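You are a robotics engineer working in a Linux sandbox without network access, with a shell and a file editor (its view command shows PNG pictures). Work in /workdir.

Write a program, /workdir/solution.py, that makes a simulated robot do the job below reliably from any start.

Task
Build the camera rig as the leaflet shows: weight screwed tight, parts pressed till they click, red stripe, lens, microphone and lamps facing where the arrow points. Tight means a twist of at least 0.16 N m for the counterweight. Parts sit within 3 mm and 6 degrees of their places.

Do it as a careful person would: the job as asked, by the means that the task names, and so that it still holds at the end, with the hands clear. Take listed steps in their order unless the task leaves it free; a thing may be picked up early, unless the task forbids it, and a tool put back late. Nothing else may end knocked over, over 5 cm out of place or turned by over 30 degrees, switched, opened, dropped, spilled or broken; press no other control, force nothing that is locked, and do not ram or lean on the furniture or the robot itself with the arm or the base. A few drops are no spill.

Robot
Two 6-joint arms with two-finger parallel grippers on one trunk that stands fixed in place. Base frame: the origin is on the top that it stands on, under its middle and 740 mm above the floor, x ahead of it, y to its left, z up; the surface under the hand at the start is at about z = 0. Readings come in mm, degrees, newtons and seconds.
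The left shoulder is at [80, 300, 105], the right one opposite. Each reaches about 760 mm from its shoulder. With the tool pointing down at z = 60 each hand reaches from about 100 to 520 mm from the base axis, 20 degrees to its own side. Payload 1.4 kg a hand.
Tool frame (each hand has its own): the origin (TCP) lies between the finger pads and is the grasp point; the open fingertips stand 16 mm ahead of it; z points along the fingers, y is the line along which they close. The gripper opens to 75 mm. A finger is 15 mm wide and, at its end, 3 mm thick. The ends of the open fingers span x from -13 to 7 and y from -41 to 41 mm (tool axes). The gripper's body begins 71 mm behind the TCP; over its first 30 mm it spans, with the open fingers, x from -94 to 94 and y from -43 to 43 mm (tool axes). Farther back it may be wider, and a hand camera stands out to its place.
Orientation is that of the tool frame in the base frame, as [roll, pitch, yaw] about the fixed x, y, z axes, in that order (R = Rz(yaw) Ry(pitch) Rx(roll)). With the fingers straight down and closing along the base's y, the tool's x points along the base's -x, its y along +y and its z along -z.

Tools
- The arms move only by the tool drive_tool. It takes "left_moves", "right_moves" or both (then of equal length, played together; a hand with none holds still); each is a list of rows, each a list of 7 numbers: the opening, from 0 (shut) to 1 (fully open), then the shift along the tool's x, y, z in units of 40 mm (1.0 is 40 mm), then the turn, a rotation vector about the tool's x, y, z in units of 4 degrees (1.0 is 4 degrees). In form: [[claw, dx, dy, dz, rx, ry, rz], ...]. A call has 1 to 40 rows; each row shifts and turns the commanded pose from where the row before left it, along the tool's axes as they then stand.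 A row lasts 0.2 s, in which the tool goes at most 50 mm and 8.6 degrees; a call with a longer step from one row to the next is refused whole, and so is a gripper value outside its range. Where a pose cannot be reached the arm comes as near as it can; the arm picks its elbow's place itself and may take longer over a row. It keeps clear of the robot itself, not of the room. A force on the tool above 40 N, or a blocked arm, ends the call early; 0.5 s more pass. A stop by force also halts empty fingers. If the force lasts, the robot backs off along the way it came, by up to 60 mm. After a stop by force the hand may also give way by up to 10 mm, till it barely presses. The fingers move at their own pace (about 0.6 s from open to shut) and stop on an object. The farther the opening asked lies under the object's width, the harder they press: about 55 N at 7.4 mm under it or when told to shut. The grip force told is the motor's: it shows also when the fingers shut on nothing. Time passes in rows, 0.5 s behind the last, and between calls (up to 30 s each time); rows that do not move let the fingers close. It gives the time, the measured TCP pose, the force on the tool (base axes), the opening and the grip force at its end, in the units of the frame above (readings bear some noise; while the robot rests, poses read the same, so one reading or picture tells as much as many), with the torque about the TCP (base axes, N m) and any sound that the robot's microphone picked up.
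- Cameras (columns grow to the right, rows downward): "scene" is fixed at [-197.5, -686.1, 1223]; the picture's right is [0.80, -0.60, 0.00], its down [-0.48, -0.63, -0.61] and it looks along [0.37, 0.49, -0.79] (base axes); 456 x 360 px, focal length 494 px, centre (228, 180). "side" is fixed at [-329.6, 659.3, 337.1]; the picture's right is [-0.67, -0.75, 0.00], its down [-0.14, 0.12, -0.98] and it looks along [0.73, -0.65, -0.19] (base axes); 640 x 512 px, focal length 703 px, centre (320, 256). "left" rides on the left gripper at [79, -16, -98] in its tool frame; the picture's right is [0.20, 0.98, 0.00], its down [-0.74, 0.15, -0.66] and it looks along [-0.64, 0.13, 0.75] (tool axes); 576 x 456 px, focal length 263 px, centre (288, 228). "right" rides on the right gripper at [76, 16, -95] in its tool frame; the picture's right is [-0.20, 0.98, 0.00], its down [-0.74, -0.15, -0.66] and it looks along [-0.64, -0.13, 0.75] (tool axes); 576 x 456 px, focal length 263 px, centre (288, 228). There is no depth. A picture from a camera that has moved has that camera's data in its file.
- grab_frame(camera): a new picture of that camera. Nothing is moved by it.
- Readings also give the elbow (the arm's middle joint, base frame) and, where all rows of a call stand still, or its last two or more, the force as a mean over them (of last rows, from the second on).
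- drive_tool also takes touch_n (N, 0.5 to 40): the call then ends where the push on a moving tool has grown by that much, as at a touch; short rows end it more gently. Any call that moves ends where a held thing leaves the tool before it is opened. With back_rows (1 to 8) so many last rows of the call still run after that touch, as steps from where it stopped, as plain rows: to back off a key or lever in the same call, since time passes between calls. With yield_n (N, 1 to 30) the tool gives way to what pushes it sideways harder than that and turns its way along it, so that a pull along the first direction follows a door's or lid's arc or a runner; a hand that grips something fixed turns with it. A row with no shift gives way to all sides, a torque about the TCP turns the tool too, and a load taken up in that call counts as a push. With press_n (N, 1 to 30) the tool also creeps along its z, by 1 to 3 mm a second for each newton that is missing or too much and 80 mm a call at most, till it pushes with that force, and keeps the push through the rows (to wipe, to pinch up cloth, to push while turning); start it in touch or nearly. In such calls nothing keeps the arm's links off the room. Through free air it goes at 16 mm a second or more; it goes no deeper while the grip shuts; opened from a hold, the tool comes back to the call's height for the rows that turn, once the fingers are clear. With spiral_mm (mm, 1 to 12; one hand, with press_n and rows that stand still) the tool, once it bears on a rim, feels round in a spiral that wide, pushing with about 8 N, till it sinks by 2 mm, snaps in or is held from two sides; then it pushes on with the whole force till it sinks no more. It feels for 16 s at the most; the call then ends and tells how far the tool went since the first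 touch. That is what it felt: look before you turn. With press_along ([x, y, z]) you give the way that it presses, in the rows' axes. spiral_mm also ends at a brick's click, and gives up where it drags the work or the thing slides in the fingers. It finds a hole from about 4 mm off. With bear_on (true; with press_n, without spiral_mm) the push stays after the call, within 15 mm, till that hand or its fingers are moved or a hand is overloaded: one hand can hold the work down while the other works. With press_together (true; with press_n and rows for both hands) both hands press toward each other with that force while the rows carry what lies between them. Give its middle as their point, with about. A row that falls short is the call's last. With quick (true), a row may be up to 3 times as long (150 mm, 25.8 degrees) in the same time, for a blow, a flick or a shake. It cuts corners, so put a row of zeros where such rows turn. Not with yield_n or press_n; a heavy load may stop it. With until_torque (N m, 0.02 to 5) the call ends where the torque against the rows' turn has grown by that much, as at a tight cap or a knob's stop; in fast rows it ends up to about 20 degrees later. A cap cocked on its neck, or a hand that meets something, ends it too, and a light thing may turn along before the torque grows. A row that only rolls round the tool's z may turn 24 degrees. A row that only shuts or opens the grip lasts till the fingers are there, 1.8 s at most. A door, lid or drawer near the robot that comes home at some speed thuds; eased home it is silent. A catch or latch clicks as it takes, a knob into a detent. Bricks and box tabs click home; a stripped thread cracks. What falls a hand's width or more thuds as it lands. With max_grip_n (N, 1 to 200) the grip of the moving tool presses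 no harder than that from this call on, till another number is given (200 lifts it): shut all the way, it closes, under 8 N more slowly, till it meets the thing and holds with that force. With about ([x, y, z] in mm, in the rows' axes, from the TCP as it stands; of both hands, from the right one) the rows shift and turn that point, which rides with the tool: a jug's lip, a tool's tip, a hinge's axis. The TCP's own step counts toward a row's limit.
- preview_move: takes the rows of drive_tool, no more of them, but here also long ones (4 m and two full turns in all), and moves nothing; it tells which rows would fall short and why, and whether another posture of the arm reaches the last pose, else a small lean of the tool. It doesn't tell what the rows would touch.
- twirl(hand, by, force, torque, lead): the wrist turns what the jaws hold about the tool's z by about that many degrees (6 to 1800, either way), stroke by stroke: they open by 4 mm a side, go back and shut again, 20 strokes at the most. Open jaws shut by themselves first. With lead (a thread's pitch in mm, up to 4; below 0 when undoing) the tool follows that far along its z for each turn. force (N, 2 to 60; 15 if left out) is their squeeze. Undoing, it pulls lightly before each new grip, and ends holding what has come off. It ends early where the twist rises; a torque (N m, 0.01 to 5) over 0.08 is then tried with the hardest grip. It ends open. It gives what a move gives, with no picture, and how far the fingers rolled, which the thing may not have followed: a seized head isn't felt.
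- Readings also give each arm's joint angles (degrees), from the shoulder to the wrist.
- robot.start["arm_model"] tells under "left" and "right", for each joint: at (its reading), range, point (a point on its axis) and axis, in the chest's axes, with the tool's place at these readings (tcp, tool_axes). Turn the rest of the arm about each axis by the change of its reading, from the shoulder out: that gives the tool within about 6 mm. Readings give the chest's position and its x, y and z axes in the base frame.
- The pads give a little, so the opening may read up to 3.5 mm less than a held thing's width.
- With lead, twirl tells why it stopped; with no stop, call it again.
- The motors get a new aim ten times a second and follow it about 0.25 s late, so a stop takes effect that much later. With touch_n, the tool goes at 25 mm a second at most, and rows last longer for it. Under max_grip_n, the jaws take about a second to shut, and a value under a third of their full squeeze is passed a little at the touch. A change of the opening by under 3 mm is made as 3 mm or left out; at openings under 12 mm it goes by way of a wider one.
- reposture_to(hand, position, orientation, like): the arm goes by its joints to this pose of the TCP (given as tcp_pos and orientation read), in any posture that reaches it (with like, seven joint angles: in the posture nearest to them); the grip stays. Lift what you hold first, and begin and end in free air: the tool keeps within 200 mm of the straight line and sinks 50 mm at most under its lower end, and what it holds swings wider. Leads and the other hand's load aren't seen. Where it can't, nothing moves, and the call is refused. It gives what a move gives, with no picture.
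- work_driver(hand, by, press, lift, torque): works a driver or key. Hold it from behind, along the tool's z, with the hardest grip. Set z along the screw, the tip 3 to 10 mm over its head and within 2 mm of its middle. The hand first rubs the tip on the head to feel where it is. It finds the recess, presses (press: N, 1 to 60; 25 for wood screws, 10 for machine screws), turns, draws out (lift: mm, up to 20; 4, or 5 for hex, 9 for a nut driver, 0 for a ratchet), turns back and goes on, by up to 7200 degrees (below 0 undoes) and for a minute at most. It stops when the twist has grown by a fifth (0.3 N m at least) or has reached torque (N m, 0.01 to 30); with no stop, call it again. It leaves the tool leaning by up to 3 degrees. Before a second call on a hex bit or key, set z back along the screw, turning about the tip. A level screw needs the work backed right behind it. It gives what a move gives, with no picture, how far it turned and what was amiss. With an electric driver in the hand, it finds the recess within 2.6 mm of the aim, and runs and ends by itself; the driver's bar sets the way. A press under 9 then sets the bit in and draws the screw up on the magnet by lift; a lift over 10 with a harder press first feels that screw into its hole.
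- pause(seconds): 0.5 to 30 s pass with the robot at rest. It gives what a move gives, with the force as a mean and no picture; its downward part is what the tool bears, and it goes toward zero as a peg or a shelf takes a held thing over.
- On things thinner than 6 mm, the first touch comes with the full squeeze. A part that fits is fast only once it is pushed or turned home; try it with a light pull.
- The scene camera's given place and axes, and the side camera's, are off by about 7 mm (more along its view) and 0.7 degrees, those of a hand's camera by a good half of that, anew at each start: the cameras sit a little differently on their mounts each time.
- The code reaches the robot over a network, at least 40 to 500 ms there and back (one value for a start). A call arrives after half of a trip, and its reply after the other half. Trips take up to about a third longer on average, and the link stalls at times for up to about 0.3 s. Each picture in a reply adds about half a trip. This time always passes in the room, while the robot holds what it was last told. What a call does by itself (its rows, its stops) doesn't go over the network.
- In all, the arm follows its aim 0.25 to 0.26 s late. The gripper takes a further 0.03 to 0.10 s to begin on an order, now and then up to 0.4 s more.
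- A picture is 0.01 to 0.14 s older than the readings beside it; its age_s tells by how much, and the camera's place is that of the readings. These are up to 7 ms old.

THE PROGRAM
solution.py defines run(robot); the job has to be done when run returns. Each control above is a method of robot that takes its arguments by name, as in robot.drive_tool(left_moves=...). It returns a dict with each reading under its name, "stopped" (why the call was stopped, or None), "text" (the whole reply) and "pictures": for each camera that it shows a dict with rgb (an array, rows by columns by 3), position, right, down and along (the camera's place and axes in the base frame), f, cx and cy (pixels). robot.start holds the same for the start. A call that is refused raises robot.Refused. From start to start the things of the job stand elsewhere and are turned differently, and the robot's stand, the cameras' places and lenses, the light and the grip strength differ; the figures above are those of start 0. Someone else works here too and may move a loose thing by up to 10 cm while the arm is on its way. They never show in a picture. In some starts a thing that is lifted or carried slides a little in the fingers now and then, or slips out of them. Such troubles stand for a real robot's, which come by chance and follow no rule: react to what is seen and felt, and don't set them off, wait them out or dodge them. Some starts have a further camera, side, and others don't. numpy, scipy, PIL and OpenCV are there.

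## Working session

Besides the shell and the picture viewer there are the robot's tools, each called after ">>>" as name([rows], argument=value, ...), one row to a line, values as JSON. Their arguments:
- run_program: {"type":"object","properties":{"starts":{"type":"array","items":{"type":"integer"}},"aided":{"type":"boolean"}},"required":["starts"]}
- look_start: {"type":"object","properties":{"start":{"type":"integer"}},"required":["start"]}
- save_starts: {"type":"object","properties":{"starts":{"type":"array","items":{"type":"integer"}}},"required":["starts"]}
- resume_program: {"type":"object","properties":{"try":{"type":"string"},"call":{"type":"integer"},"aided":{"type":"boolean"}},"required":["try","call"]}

Start 0 reads:
clock: 0.0
left_tcp_pos: [399.5, 297.9, 120.0]
left_orientation: [-179.9, 0.3, -179.9]
left_contact_force: [-1.5, 0.7, 1.0]
left_moment: [0.01, 0.03, 0.01]
left_opening: 75.0
left_grip_force: 0.0
left_joint angles: [0.2, 24.7, 0.0, 75.5, 79.5, 89.9, 0.3]
left_elbow: [189.9, 299.0, 345.2]
right_tcp_pos: [398.4, -298.1, 130.8]
right_orientation: [179.9, 0.1, 179.9]
right_contact_force: [0.6, 0.1, 0.5]
right_moment: [-0.02, -0.03, 0.01]
right_opening: 75.0
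right_grip_force: 0.1
right_joint angles: [0.2, 24.9, 0.0, 72.8, 82.2, 89.9, 0.3]
right_elbow: [190.9, -298.9, 344.8]
chest position: [-0.1, 0.1, 104.9]
chest axes: [[1.0, 0.0, 0.0], [0.0, 1.0, 0.0], [0.0, 0.0, 1.0]]
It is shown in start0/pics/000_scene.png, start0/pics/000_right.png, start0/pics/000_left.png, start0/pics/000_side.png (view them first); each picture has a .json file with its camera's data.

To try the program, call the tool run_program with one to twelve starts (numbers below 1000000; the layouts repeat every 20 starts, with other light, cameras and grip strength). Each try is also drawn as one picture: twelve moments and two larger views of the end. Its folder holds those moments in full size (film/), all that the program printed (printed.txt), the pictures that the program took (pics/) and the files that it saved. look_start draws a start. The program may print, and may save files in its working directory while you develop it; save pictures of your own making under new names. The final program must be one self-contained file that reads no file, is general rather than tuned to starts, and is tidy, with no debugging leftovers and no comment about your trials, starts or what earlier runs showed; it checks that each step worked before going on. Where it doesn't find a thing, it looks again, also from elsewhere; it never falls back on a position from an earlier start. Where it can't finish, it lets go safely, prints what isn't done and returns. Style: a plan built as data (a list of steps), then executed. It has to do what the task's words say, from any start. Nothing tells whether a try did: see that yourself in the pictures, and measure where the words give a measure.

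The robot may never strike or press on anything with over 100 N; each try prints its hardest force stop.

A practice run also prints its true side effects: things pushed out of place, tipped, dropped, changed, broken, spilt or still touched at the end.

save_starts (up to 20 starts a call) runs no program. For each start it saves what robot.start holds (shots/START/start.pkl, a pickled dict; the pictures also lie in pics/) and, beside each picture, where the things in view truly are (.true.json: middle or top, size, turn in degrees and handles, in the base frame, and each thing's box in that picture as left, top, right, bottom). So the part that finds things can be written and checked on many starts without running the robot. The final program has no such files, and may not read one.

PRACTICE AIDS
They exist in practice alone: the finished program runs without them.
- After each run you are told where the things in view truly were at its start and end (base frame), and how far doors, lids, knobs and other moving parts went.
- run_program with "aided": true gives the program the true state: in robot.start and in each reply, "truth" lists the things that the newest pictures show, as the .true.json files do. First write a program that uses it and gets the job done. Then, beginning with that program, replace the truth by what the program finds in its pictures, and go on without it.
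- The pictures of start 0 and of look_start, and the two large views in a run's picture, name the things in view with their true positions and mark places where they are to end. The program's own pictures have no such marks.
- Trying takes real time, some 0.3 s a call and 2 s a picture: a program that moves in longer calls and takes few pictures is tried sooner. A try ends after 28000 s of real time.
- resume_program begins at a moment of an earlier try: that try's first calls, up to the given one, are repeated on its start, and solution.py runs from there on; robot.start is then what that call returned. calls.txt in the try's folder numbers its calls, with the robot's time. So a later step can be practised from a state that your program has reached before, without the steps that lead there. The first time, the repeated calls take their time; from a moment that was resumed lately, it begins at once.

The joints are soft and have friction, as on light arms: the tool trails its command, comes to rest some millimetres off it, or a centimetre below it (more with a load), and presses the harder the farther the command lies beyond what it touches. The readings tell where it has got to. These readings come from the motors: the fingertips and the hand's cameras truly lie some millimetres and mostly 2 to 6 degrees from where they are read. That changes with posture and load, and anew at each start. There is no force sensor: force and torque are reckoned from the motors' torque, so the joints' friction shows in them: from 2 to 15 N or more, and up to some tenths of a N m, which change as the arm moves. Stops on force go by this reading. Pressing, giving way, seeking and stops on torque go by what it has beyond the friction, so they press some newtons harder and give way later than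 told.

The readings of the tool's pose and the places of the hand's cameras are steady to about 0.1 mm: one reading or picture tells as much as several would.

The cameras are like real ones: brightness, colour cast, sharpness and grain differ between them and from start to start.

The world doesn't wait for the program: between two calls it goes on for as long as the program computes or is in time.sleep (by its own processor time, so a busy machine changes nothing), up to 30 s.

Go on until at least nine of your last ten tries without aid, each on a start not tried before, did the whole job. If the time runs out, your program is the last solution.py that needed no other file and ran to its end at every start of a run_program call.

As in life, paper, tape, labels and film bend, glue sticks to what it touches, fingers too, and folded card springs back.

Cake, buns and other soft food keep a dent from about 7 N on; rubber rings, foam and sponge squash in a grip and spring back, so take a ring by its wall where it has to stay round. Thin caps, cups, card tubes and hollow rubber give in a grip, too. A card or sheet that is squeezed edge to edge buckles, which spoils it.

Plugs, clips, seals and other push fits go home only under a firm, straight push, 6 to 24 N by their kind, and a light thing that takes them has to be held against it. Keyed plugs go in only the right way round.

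```bash
cd /workdir; ls -laR . | head -100; nproc; free -g; python3 -c "import numpy, scipy, cv2, PIL, sys; print(sys.version, numpy.__version__, scipy.__version__, cv2.__version__, PIL.__version__)"
```

```text
.:
total 16
drwxr-xr-x  4 agent agent 4096 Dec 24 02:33 .
drwxr-xr-x 22 root  root  4096 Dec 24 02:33 ..
drwxr-xr-x  2 agent agent 4096 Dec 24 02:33 pics
drwxr-xr-x  3 agent agent 4096 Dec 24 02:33 start0

./pics:
total 8
drwxr-xr-x 2 agent agent 4096 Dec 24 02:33 .
drwxr-xr-x 4 agent agent 4096 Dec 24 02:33 ..

./start0:
total 12
drwxr-xr-x 3 agent agent 4096 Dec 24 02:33 .
drwxr-xr-x 4 agent agent 4096 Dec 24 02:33 ..
drwxr-xr-x 2 agent agent 4096 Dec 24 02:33 pics

./start0/pics:
total 1444
drwxr-xr-x 2 agent agent   4096 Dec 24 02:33 .
drwxr-xr-x 3 agent agent   4096 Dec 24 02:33 ..
-rw-r--r-- 1 agent agent    195 Jan  1  1970 000_left.json
-rw-r--r-- 1 agent agent 361094 Jan  1  1970 000_left.png
-rw-r--r-- 1 agent agent    197 Jan  1  1970 000_right.json
-rw-r--r-- 1 agent agent 346493 Jan  1  1970 000_right.png
-rw-r--r-- 1 agent agent    196 Jan  1  1970 000_scene.json
-rw-r--r-- 1 agent agent 309005 Jan  1  1970 000_scene.png
-rw-r--r-- 1 agent agent    196 Jan  1  1970 000_side.json
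-rw-r--r-- 1 agent agent 427145 Jan  1  1970 000_side.png
2
               total        used        free      shared  buff/cache   available
Mem:               3           0           3           0           0           3
Swap:              0           0           0
3.13.15 (main, Aug  5 2026, 12:25:43) [GCC 15.3.0] 2.3.5 1.16.1 4.12.0 12.3.0
```

View /workdir/start0/pics/000_scene.png

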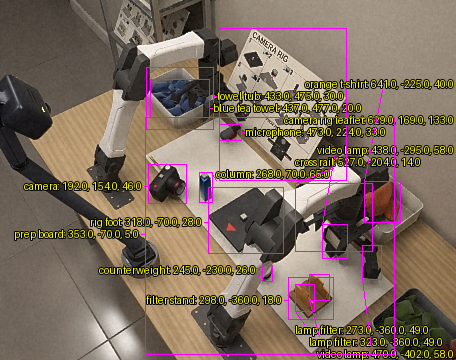

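View /workdir/start0/pics/000_right.png

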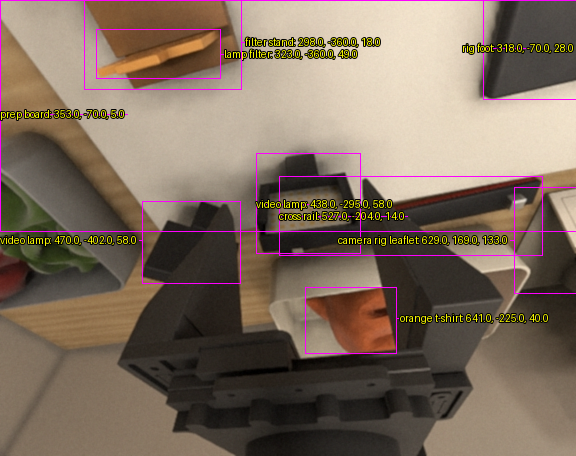

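View /workdir/start0/pics/000_left.png

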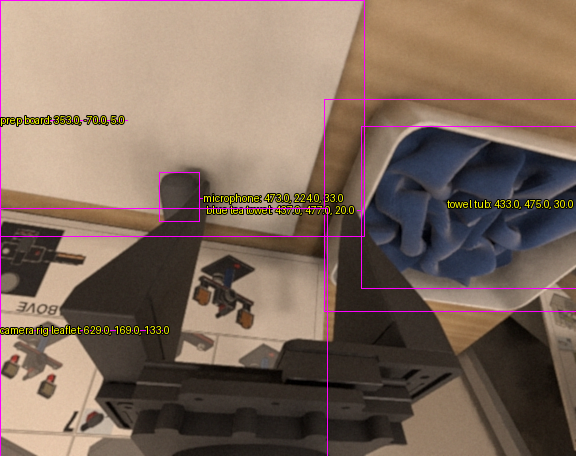

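View /workdir/start0/pics/000_side.png

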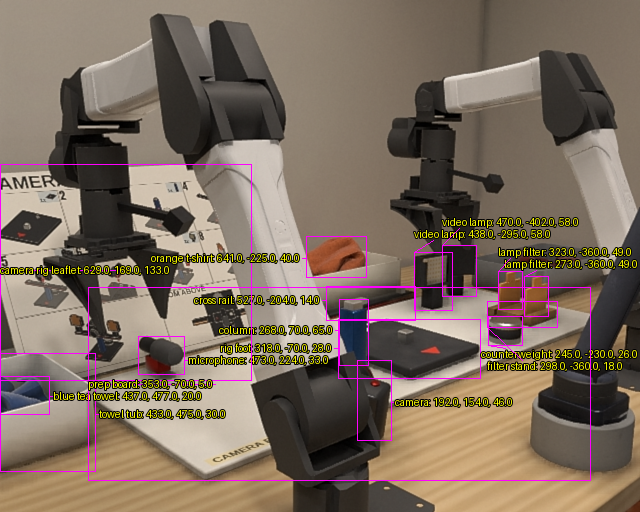

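>>> save_starts(starts=[0,1,2,3,4,5,6,7,8,9,10,11,12,13,14,15,16,17,18,19])

```text
shots/0: start.pkl, pics/000_scene.true.json, pics/000_right.true.json, pics/000_left.true.json, pics/000_side.true.json
shots/1: start.pkl, pics/000_scene.true.json, pics/000_right.true.json, pics/000_left.true.json, pics/000_side.true.json
shots/2: start.pkl, pics/000_scene.true.json, pics/000_right.true.json, pics/000_left.true.json, pics/000_side.true.json
shots/3: start.pkl, pics/000_scene.true.json, pics/000_right.true.json, pics/000_left.true.json, pics/000_side.true.json
shots/4: start.pkl, pics/000_scene.true.json, pics/000_right.true.json, pics/000_left.true.json, pics/000_side.true.json
shots/5: start.pkl, pics/000_scene.true.json, pics/000_right.true.json, pics/000_left.true.json, pics/000_side.true.json
shots/6: start.pkl, pics/000_scene.true.json, pics/000_right.true.json, pics/000_left.true.json, pics/000_side.true.json
shots/7: start.pkl, pics/000_scene.true.json, pics/000_right.true.json, pics/000_left.true.json, pics/000_side.true.json
shots/8: start.pkl, pics/000_scene.true.json, pics/000_right.true.json, pics/000_left.true.json, pics/000_side.true.json
shots/9: start.pkl, pics/000_scene.true.json, pics/000_right.true.json, pics/000_left.true.json, pics/000_side.true.json
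shots/10: start.pkl, pics/000_scene.true.json, pics/000_right.true.json, pics/000_left.true.json, pics/000_side.true.json
shots/11: start.pkl, pics/000_scene.true.json, pics/000_right.true.json, pics/000_left.true.json, pics/000_side.true.json
shots/12: start.pkl, pics/000_scene.true.json, pics/000_right.true.json, pics/000_left.true.json, pics/000_side.true.json
shots/13: start.pkl, pics/000_scene.true.json, pics/000_right.true.json, pics/000_left.true.json, pics/000_side.true.json
shots/14: start.pkl, pics/000_scene.true.json, pics/000_right.true.json, pics/000_left.true.json, pics/000_side.true.json
shots/15: start.pkl, pics/000_scene.true.json, pics/000_right.true.json, pics/000_left.true.json, pics/000_side.true.json
shots/16: start.pkl, pics/000_scene.true.json, pics/000_right.true.json, pics/000_left.true.json, pics/000_side.true.json
shots/17: start.pkl, pics/000_scene.true.json, pics/000_right.true.json, pics/000_left.true.json, pics/000_side.true.json
shots/18: start.pkl, pics/000_scene.true.json, pics/000_right.true.json, pics/000_left.true.json, pics/000_side.true.json
shots/19: start.pkl, pics/000_scene.true.json, pics/000_right.true.json, pics/000_left.true.json, pics/000_side.true.json
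```

```bash
cd /workdir; cat start0/pics/*.json; ls -R shots | head -40
```

```text
{"position": [319.2, 281.5, 217.5], "right": [-0.2054, 0.9786, -0.0044], "down": [0.7341, 0.157, 0.6606], "along": [0.6472, 0.1324, -0.7508], "f": 263.3, "cx": 288.0, "cy": 228.0, "age_s": 0.018}{"position": [321.7, -283.2, 226.1], "right": [0.2037, 0.9791, 0.0018], "down": [0.7365, -0.1545, 0.6587], "along": [0.6451, -0.1328, -0.7525], "f": 263.3, "cx": 288.0, "cy": 228.0, "age_s": 0.031}{"position": [-197.5, -686.1, 1223.0], "right": [0.7982, -0.6025, 0.0], "down": [-0.4774, -0.6325, -0.61], "along": [0.3675, 0.4868, -0.7924], "f": 494.5, "cx": 228.0, "cy": 180.0, "age_s": 0.038}{"position": [-329.6, 659.3, 337.1], "right": [-0.6664, -0.7456, 0.0], "down": [-0.138, 0.1234, -0.9827], "along": [0.7327, -0.6549, -0.1851], "f": 703.4, "cx": 320.0, "cy": 256.0, "age_s": 0.048}shots:
0
1
10
11
12
13
14
15
16
17
18
19
2
3
4
5
6
7
8
9

shots/0:
pics
start.pkl

shots/0/pics:
000_left.json
000_left.png
000_left.true.json
000_right.json
000_right.png
000_right.true.json
000_scene.json
000_scene.png
000_scene.true.json
000_side.json
000_side.png
000_side.true.json
```

```bash
cd /workdir; python3 -c "
import json,pickle
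d=json.load(open('shots/0/pics/000_scene.true.json'))
print(type(d))
for t in (d if isinstance(d,list) else d.items()): print(t)
s=pickle.load(open('shots/0/start.pkl','rb'))
for k,v in s.items():
    if k=='pictures':
        for c,p in v.items(): print(c,{a:(b if a!='rgb' else b.shape) for a,b in p.items()})
    else: print(k,':',v)
"
```

```text
<class 'dict'>
('time_s', 0.0)
('things', [{'name': 'rig foot', 'centre': [318.0, -70.0, 28.0], 'size': [150.0, 180.0, 35.0], 'yaw': -90.0, 'tilt': 0, 'foot_top_z': [10.0, 45.0], 'box': [208, 187, 283, 253]}, {'name': 'lamp filter', 'centre': [273.0, -360.0, 49.0], 'size': [62.0, 4.0, 70.0], 'yaw': -90.0, 'tilt': 0, 'foot_top_z': [14.0, 84.0], 'box': [295, 284, 314, 311]}, {'name': 'lamp filter', 'centre': [323.0, -360.0, 49.0], 'size': [62.0, 4.0, 70.0], 'yaw': -90.0, 'tilt': 0, 'foot_top_z': [14.0, 84.0], 'box': [309, 274, 329, 300]}, {'name': 'counterweight', 'centre': [245.0, -230.0, 26.0], 'size': [48.0, 48.0, 32.0], 'yaw': -112.0, 'tilt': 0, 'foot_top_z': [10.0, 42.0], 'box': [262, 265, 272, 281]}, {'name': 'column', 'centre': [268.0, 70.0, 65.0], 'size': [26.0, 26.0, 110.0], 'yaw': -90.0, 'tilt': 0, 'foot_top_z': [10.0, 120.0], 'box': [199, 172, 212, 202]}, {'name': 'cross rail', 'centre': [527.0, -204.0, 14.0], 'size': [280.0, 30.0, 28.0], 'yaw': -87.0, 'tilt': 0, 'foot_top_z': [0.0, 28.0], 'box': [295, 183, 372, 251]}, {'name': 'camera', 'centre': [192.0, 154.0, 46.0], 'size': [100.0, 78.0, 74.0], 'yaw': 20.0, 'tilt': 9, 'foot_top_z': [0.0, 91.0], 'box': [148, 164, 186, 203]}, {'name': 'microphone', 'centre': [473.0, 224.0, 33.0], 'size': [30.0, 78.0, 45.0], 'yaw': -87.0, 'tilt': 0, 'foot_top_z': [10.0, 55.0], 'box': [219, 124, 241, 140]}, {'name': 'video lamp', 'centre': [438.0, -295.0, 58.0], 'size': [70.0, 28.0, 96.0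], 'yaw': -94.0, 'tilt': 0, 'foot_top_z': [10.0, 106.0], 'box': [322, 224, 347, 258]}, {'name': 'video lamp', 'centre': [470.0, -402.0, 58.0], 'size': [70.0, 28.0, 96.0], 'yaw': 50.0, 'tilt': 0, 'foot_top_z': [10.0, 106.0], 'box': [362, 245, 381, 279]}, {'name': 'filter stand', 'centre': [298.0, -360.0, 18.0], 'size': [80.0, 84.0, 16.0], 'yaw': -90.0, 'tilt': 0, 'foot_top_z': [10.0, 26.0], 'box': [288, 277, 333, 319]}, {'name': 'towel tub', 'centre': [433.0, 475.0, 30.0], 'size': [220.0, 166.0, 60.0], 'yaw': -90.0, 'tilt': 0, 'foot_top_z': [0.0, 60.0], 'box': [146, 67, 213, 129]}, {'name': 'blue tea towel', 'centre': [437.0, 477.0, 20.0], 'corners': [[358.0, 575.0, 22.0], [354.0, 381.0, 26.0], [510.0, 369.0, 22.0], [506.0, 552.0, 18.0]], 'top_z': 50.0, 'own_corners': [[512.0, 385.0, 12.0], [474.0, 581.0, 5.0], [358.0, 575.0, 22.0], [354.0, 384.0, 44.0]], 'lies_open': 0.25, 'box': [150, 79, 209, 117]}, {'name': 'camera rig leaflet', 'centre': [629.0, 169.0, 133.0], 'size': [420.0, 193.0, 265.0], 'yaw': -90.0, 'tilt': 0, 'foot_top_z': [0.0, 265.0], 'box': [219, 28, 346, 180]}, {'name': 'prep board', 'centre': [353.0, -70.0, 5.0], 'size': [800.0, 300.0, 10.0], 'yaw': -90.0, 'tilt': 0, 'foot_top_z': [0.0, 10.0], 'box': [145, 117, 394, 354]}, {'name': 'orange t-shirt', 'centre': [641.0, -225.0, 40.0], 'corners': [[591.0, -124.0, 8.0], [593.0, -285.0, 57.0], [700.0, -307.0, 18.0], [676.0, -132.0, 9.0]], 'top_z': 120.0, 'own_corners': [[661.0, -175.0, 5.0], [657.0, -240.0, 6.0], [662.0, -310.0, 5.0], [600.0, -159.0, 5.0]], 'lies_open': 0.17, 'neck': [649.0, -277.0, 52.0], 'box': [364, 181, 400, 222]}])
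stopped : None
text : clock: 0.0
left_tcp_pos: [399.5, 297.9, 120.0]
left_orientation: [-179.9, 0.3, -179.9]
left_contact_force: [-1.5, 0.7, 1.0]
left_moment: [0.01, 0.03, 0.01]
left_opening: 75.0
left_grip_force: 0.0
left_joint angles: [0.2, 24.7, 0.0, 75.5, 79.5, 89.9, 0.3]
left_elbow: [189.9, 299.0, 345.2]
right_tcp_pos: [398.4, -298.1, 130.8]
right_orientation: [179.9, 0.1, 179.9]
right_contact_force: [0.6, 0.1, 0.5]
right_moment: [-0.02, -0.03, 0.01]
right_opening: 75.0
right_grip_force: 0.1
right_joint angles: [0.2, 24.9, 0.0, 72.8, 82.2, 89.9, 0.3]
right_elbow: [190.9, -298.9, 344.8]
chest position: [-0.1, 0.1, 104.9]
chest axes: [[1.0, 0.0, 0.0], [0.0, 1.0, 0.0], [0.0, 0.0, 1.0]]
clock : 0.0
left_tcp_pos : [399.5, 297.9, 120.0]
left_orientation : [-179.9, 0.3, -179.9]
left_contact_force : [-1.5, 0.7, 1.0]
left_moment : [0.01, 0.03, 0.01]
left_opening : 75.0
left_grip_force : 0.0
left_joint angles : [0.2, 24.7, 0.0, 75.5, 79.5, 89.9, 0.3]
left_elbow : [189.9, 299.0, 345.2]
right_tcp_pos : [398.4, -298.1, 130.8]
right_orientation : [179.9, 0.1, 179.9]
right_contact_force : [0.6, 0.1, 0.5]
right_moment : [-0.02, -0.03, 0.01]
right_opening : 75.0
right_grip_force : 0.1
right_joint angles : [0.2, 24.9, 0.0, 72.8, 82.2, 89.9, 0.3]
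right_elbow : [190.9, -298.9, 344.8]
chest position : [-0.1, 0.1, 104.9]
chest axes : [[1.0, 0.0, 0.0], [0.0, 1.0, 0.0], [0.0, 0.0, 1.0]]
scene {'position': array([-197.5, -686.1, 1223. ]), 'right': array([ 0.7982, -0.6025,  0.    ]), 'down': array([-0.4774, -0.6325, -0.61  ]), 'along': array([ 0.3675,  0.4868, -0.7924]), 'f': 494.5, 'cx': 228.0, 'cy': 180.0, 'age_s': 0.038, 'rgb': (360, 456, 3)}
right {'position': array([ 321.7, -283.2,  226.1]), 'right': array([0.2037, 0.9791, 0.0018]), 'down': array([ 0.7365, -0.1545,  0.6587]), 'along': array([ 0.6451, -0.1328, -0.7525]), 'f': 263.3, 'cx': 288.0, 'cy': 228.0, 'age_s': 0.031, 'rgb': (456, 576, 3)}
left {'position': array([319.2, 281.5, 217.5]), 'right': array([-0.2054,  0.9786, -0.0044]), 'down': array([0.7341, 0.157 , 0.6606]), 'along': array([ 0.6472,  0.1324, -0.7508]), 'f': 263.3, 'cx': 288.0, 'cy': 228.0, 'age_s': 0.018, 'rgb': (456, 576, 3)}
side {'position': array([-329.6,  659.3,  337.1]), 'right': array([-0.6664, -0.7456,  0.    ]), 'down': array([-0.138 ,  0.1234, -0.9827]), 'along': array([ 0.7327, -0.6549, -0.1851]), 'f': 703.4, 'cx': 320.0, 'cy': 256.0, 'age_s': 0.048, 'rgb': (512, 640, 3)}
arm_model : {'left': {'at': [0.25, 24.71, 0.0, 75.47, 79.5, 89.86, 0.34], 'range': [[-148.0, 173.0], [-88.0, 118.0], [0.0, 0.0], [2.0, 175.0], [-88.0, 88.0], [2.0, 178.0], [-118.0, 118.0]], 'point': [[60.0, 300.0, -40.9], [80.0, 299.9, 0.0], [80.0, 299.9, 0.0], [190.4, 299.4, 239.9], [442.1, 298.3, 255.6], [482.0, 298.2, 181.8], [442.7, 298.3, 146.3]], 'axis': [[0.0, 0.0, -1.0], [0.0043, 1.0, 0.0], [0.0, 0.0, 0.0], [0.0043, 1.0, 0.0], [0.0043, 1.0, 0.0], [1.0, -0.0043, 0.0055], [-0.0055, 0.0025, 1.0]], 'slides': [False, False, False, False, False, False, False], 'tcp': [399.4, 297.9, 15.1], 'tool_axes': [[-1.0, -0.0017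, -0.0055], [-0.0017, 1.0, -0.0025], [0.0055, -0.0025, -1.0]]}, 'right': {'at': [0.22, 24.9, 0.0, 72.78, 82.19, 89.88, 0.31], 'range': [[-148.0, 173.0], [-88.0, 118.0], [0.0, 0.0], [2.0, 175.0], [-88.0, 88.0], [2.0, 178.0], [-118.0, 118.0]], 'point': [[60.0, -300.0, -40.9], [80.0, -299.9, 0.0], [80.0, -299.9, 0.0], [191.1, -299.5, 239.5], [442.0, -298.5, 266.2], [481.6, -298.4, 192.3], [442.2, -298.5, 156.9]], 'axis': [[0.0, 0.0, 1.0], [-0.0038, 1.0, 0.0], [0.0, 0.0, 0.0], [-0.0038, 1.0, 0.0], [-0.0038, 1.0, 0.0], [-1.0, -0.0038, -0.0023], [0.0023, 0.0022, -1.0]], 'slides': [False, False, False, False, False, False, False], 'tcp': [398.5, -298.1, 25.8], 'tool_axes': [[-1.0, 0.0016, -0.0023], [0.0016, 1.0, 0.0022], [0.0023, 0.0022, -1.0]]}}
```

```bash
cd /workdir; mkdir -p v; python3 -c "
from PIL import Image
import json
im=Image.open('shots/0/pics/000_scene.png'); im.resize((456*3,360*3),Image.LANCZOS).save('v/a.png')
im=Image.open('shots/0/pics/000_side.png'); im.resize((640*2,512*2),Image.LANCZOS).save('v/b.png')
W=Image.new('RGB',(456*4,360*5))
for i in range(20):
    W.paste(Image.open(f'shots/{i}/pics/000_scene.png').resize((456,360)),((i%4)*456,(i//4)*360))
W.save('v/c.png')
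for i in range(20):
    d=json.load(open(f'shots/{i}/pics/000_scene.true.json'))
    print(i, Image.open(f'shots/{i}/pics/000_scene.png').size)
    for t in d['things']:
        print('   ',t['name'],t['centre'],t.get('size'),t.get('yaw'),t.get('tilt'))
" > v/all.txt; head -120 v/all.txt
```

```text
0 (456, 360)
    rig foot [318.0, -70.0, 28.0] [150.0, 180.0, 35.0] -90.0 0
    lamp filter [273.0, -360.0, 49.0] [62.0, 4.0, 70.0] -90.0 0
    lamp filter [323.0, -360.0, 49.0] [62.0, 4.0, 70.0] -90.0 0
    counterweight [245.0, -230.0, 26.0] [48.0, 48.0, 32.0] -112.0 0
    column [268.0, 70.0, 65.0] [26.0, 26.0, 110.0] -90.0 0
    cross rail [527.0, -204.0, 14.0] [280.0, 30.0, 28.0] -87.0 0
    camera [192.0, 154.0, 46.0] [100.0, 78.0, 74.0] 20.0 9
    microphone [473.0, 224.0, 33.0] [30.0, 78.0, 45.0] -87.0 0
    video lamp [438.0, -295.0, 58.0] [70.0, 28.0, 96.0] -94.0 0
    video lamp [470.0, -402.0, 58.0] [70.0, 28.0, 96.0] 50.0 0
    filter stand [298.0, -360.0, 18.0] [80.0, 84.0, 16.0] -90.0 0
    towel tub [433.0, 475.0, 30.0] [220.0, 166.0, 60.0] -90.0 0
    blue tea towel [437.0, 477.0, 20.0] None None None
    camera rig leaflet [629.0, 169.0, 133.0] [420.0, 193.0, 265.0] -90.0 0
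    prep board [353.0, -70.0, 5.0] [800.0, 300.0, 10.0] -90.0 0
    orange t-shirt [641.0, -225.0, 40.0] None None None
1 (456, 360)
    rig foot [318.0, 30.0, 28.0] [150.0, 180.0, 35.0] -90.0 0
    lamp filter [273.0, -260.0, 49.0] [62.0, 4.0, 70.0] -90.0 0
    lamp filter [323.0, -260.0, 49.0] [62.0, 4.0, 70.0] -90.0 0
    counterweight [297.0, -137.0, 26.0] [48.0, 48.0, 32.0] -16.0 0
    column [268.0, 170.0, 65.0] [26.0, 26.0, 110.0] -90.0 0
    cross rail [465.0, 30.0, 24.0] [280.0, 30.0, 28.0] -90.0 0
    camera [270.0, 262.0, 47.0] [100.0, 78.0, 74.0] 16.0 0
    microphone [455.0, 319.0, 33.0] [30.0, 78.0, 45.0] 24.0 0
    video lamp [391.0, -220.0, 58.0] [70.0, 28.0, 96.0] 176.0 0
    video lamp [438.0, -300.0, 58.0] [70.0, 28.0, 96.0] -86.0 0
    filter stand [298.0, -260.0, 18.0] [80.0, 84.0, 16.0] -90.0 0
    green napkin [434.0, -478.0, 20.0] None None None
    camera rig leaflet [627.0, 259.0, 133.0] [420.0, 193.0, 265.0] -90.0 0
    napkin tub [433.0, -545.0, 30.0] [280.0, 166.0, 60.0] -90.0 0
    prep board [353.0, 30.0, 5.0] [800.0, 300.0, 10.0] -90.0 0
    towel tub [433.0, 575.0, 30.0] [220.0, 166.0, 60.0] -90.0 0
2 (456, 360)
    rig foot [322.0, -54.0, 28.0] [150.0, 180.0, 35.0] -89.0 0
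    lamp filter [280.0, -345.0, 49.0] [62.0, 4.0, 70.0] -89.0 0
    lamp filter [330.0, -344.0, 49.0] [62.0, 4.0, 70.0] -89.0 0
    counterweight [248.0, -234.0, 26.0] [48.0, 48.0, 32.0] -117.0 0
    column [270.0, 85.0, 65.0] [26.0, 26.0, 110.0] -89.0 0
    cross rail [469.0, -53.0, 24.0] [280.0, 30.0, 28.0] -89.0 0
    camera [223.0, 190.0, 47.0] [100.0, 78.0, 74.0] 145.0 0
    microphone [467.0, 249.0, 33.0] [30.0, 78.0, 45.0] 26.0 0
    video lamp [387.0, -346.0, 58.0] [70.0, 28.0, 96.0] -71.0 0
    video lamp [506.0, -303.0, 58.0] [70.0, 28.0, 96.0] -74.0 0
    filter stand [305.0, -344.0, 18.0] [80.0, 84.0, 16.0] -89.0 0
    towel tub [433.0, 475.0, 30.0] [220.0, 166.0, 60.0] -90.0 0
    blue tea towel [437.0, 477.0, 20.0] None None None
    camera rig leaflet [623.0, 160.0, 133.0] [420.0, 193.0, 265.0] -90.0 0
    orange t-shirt [641.0, -225.0, 40.0] None None None
    prep board [357.0, -54.0, 5.0] [800.0, 300.0, 10.0] -89.0 0
3 (456, 360)
    rig foot [325.0, -51.0, 28.0] [150.0, 180.0, 35.0] -84.0 0
    lamp filter [273.0, -360.0, 49.0] [62.0, 4.0, 70.0] -90.0 0
    lamp filter [323.0, -360.0, 49.0] [62.0, 4.0, 70.0] -90.0 0
    counterweight [296.0, -246.0, 26.0] [48.0, 48.0, 32.0] -95.0 0
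    column [268.0, 70.0, 65.0] [26.0, 26.0, 110.0] -90.0 0
    cross rail [453.0, 121.0, 24.0] [280.0, 30.0, 28.0] -91.0 0
    camera [217.0, 178.0, 47.0] [100.0, 78.0, 74.0] 18.0 0
    microphone [373.0, 268.0, 33.0] [30.0, 78.0, 45.0] -136.0 0
    video lamp [522.0, -306.0, 54.0] [70.0, 28.0, 96.0] 38.0 19
    video lamp [561.0, -383.0, 49.0] [70.0, 28.0, 96.0] 155.0 36
    filter stand [298.0, -360.0, 18.0] [80.0, 84.0, 16.0] -90.0 0
    towel tub [433.0, 475.0, 30.0] [220.0, 166.0, 60.0] -90.0 0
    blue tea towel [437.0, 477.0, 20.0] None None None
    camera rig leaflet [627.0, 169.0, 133.0] [420.0, 193.0, 265.0] -91.0 0
    prep board [353.0, -70.0, 5.0] [800.0, 300.0, 10.0] -90.0 0
    orange t-shirt [642.0, -225.0, 40.0] None None None
4 (456, 360)
    rig foot [268.0, -20.0, 28.0] [150.0, 180.0, 35.0] -90.0 0
    lamp filter [223.0, -310.0, 49.0] [62.0, 4.0, 70.0] -90.0 0
    lamp filter [273.0, -310.0, 49.0] [62.0, 4.0, 70.0] -90.0 0
    counterweight [176.0, -142.0, 26.0] [48.0, 48.0, 32.0] -109.0 0
    column [218.0, 120.0, 65.0] [26.0, 26.0, 110.0] -90.0 0
    cross rail [408.0, -14.0, 24.0] [280.0, 30.0, 28.0] 89.0 0
    camera [161.0, 204.0, 47.0] [100.0, 78.0, 74.0] -94.0 0
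    microphone [282.0, 152.0, 33.0] [30.0, 78.0, 45.0] -20.0 0
    video lamp [281.0, -187.0, 58.0] [70.0, 28.0, 96.0] -104.0 0
    video lamp [343.0, -332.0, 58.0] [70.0, 28.0, 96.0] 14.0 0
    filter stand [248.0, -310.0, 18.0] [80.0, 84.0, 16.0] -90.0 0
    camera rig leaflet [580.0, 211.0, 133.0] [420.0, 193.0, 265.0] -88.0 0
    orange t-shirt [591.0, -175.0, 40.0] None None None
    blue tea towel [387.0, 527.0, 20.0] None None None
    towel tub [383.0, 525.0, 30.0] [220.0, 166.0, 60.0] -90.0 0
    laundry tub [596.0, -175.0, 35.0] [280.0, 166.0, 70.0] -90.0 0
5 (456, 360)
    rig foot [319.0, 13.0, 28.0] [150.0, 180.0, 35.0] -90.0 0
    lamp filter [275.0, -277.0, 49.0] [62.0, 4.0, 70.0] -90.0 0
    lamp filter [325.0, -277.0, 49.0] [62.0, 4.0, 70.0] -90.0 0
    counterweight [190.0, -137.0, 22.0] [48.0, 48.0, 32.0] 107.0 17
    column [268.0, 153.0, 65.0] [26.0, 26.0, 110.0] -90.0 0
    cross rail [466.0, 13.0, 24.0] [280.0, 30.0, 28.0] -90.0 0
    camera [256.0, 241.0, 47.0] [100.0, 78.0, 74.0] -42.0 0
    microphone [418.0, 339.0, 33.0] [30.0, 78.0, 45.0] -112.0 0
    video lamp [430.0, -222.0, 58.0] [70.0, 28.0, 96.0] -26.0 0
    video lamp [484.0, -319.0, 58.0] [70.0, 28.0, 96.0] -127.0 0
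    filter stand [300.0, -277.0, 18.0] [80.0, 84.0, 16.0] -90.0 0
    green napkin [434.0, -478.0, 20.0] None None None
    camera rig leaflet [623.0, 260.0, 133.0] [420.0, 193.0, 265.0] -90.0 0
    napkin tub [433.0, -545.0, 30.0] [280.0, 166.0, 60.0] -90.0 0
    towel tub [433.0, 575.0, 30.0] [220.0, 166.0, 60.0] -90.0 0
    blue tea towel [437.0, 577.0, 20.0] None None None
6 (456, 360)
    rig foot [320.0, 70.0, 28.0] [150.0, 180.0, 35.0] -90.0 0
    lamp filter [275.0, -220.0, 49.0] [62.0, 4.0, 70.0] -90.0 0
    lamp filter [325.0, -220.0, 49.0] [62.0, 4.0, 70.0] -90.0 0
    counterweight [193.0, -94.0, 23.0] [48.0, 48.0, 32.0] -29.0 19
    column [270.0, 210.0, 65.0] [26.0, 26.0, 110.0] -90.0 0
    cross rail [456.0, 117.0, 24.0] [280.0, 30.0, 28.0] -88.0 0
    camera [269.0, 319.0, 47.0] [100.0, 78.0, 74.0] -28.0 0
    microphone [402.0, 322.0, 33.0] [30.0, 78.0, 45.0] 180.0 0
    video lamp [596.0, -272.0, 14.0] [70.0, 28.0, 96.0] 84.0 92
    video lamp [400.0, -261.0, 58.0] [70.0, 28.0, 96.0] -128.0 0
    filter stand [300.0, -220.0, 18.0] [80.0, 84.0, 16.0] -90.0 0
    green napkin [434.0, -428.0, 20.0] None None None
    camera rig leaflet [632.0, 304.0, 133.0] [420.0, 193.0, 265.0] -89.0 0
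    napkin tub [433.0, -495.0, 30.0] [280.0, 166.0, 60.0] -90.0 0
    prep board [355.0, 71.0, 5.0] [800.0, 300.0, 10.0] -90.0 0
    red napkin [433.0, -561.0, 20.0] None None None
7 (456, 360)
```

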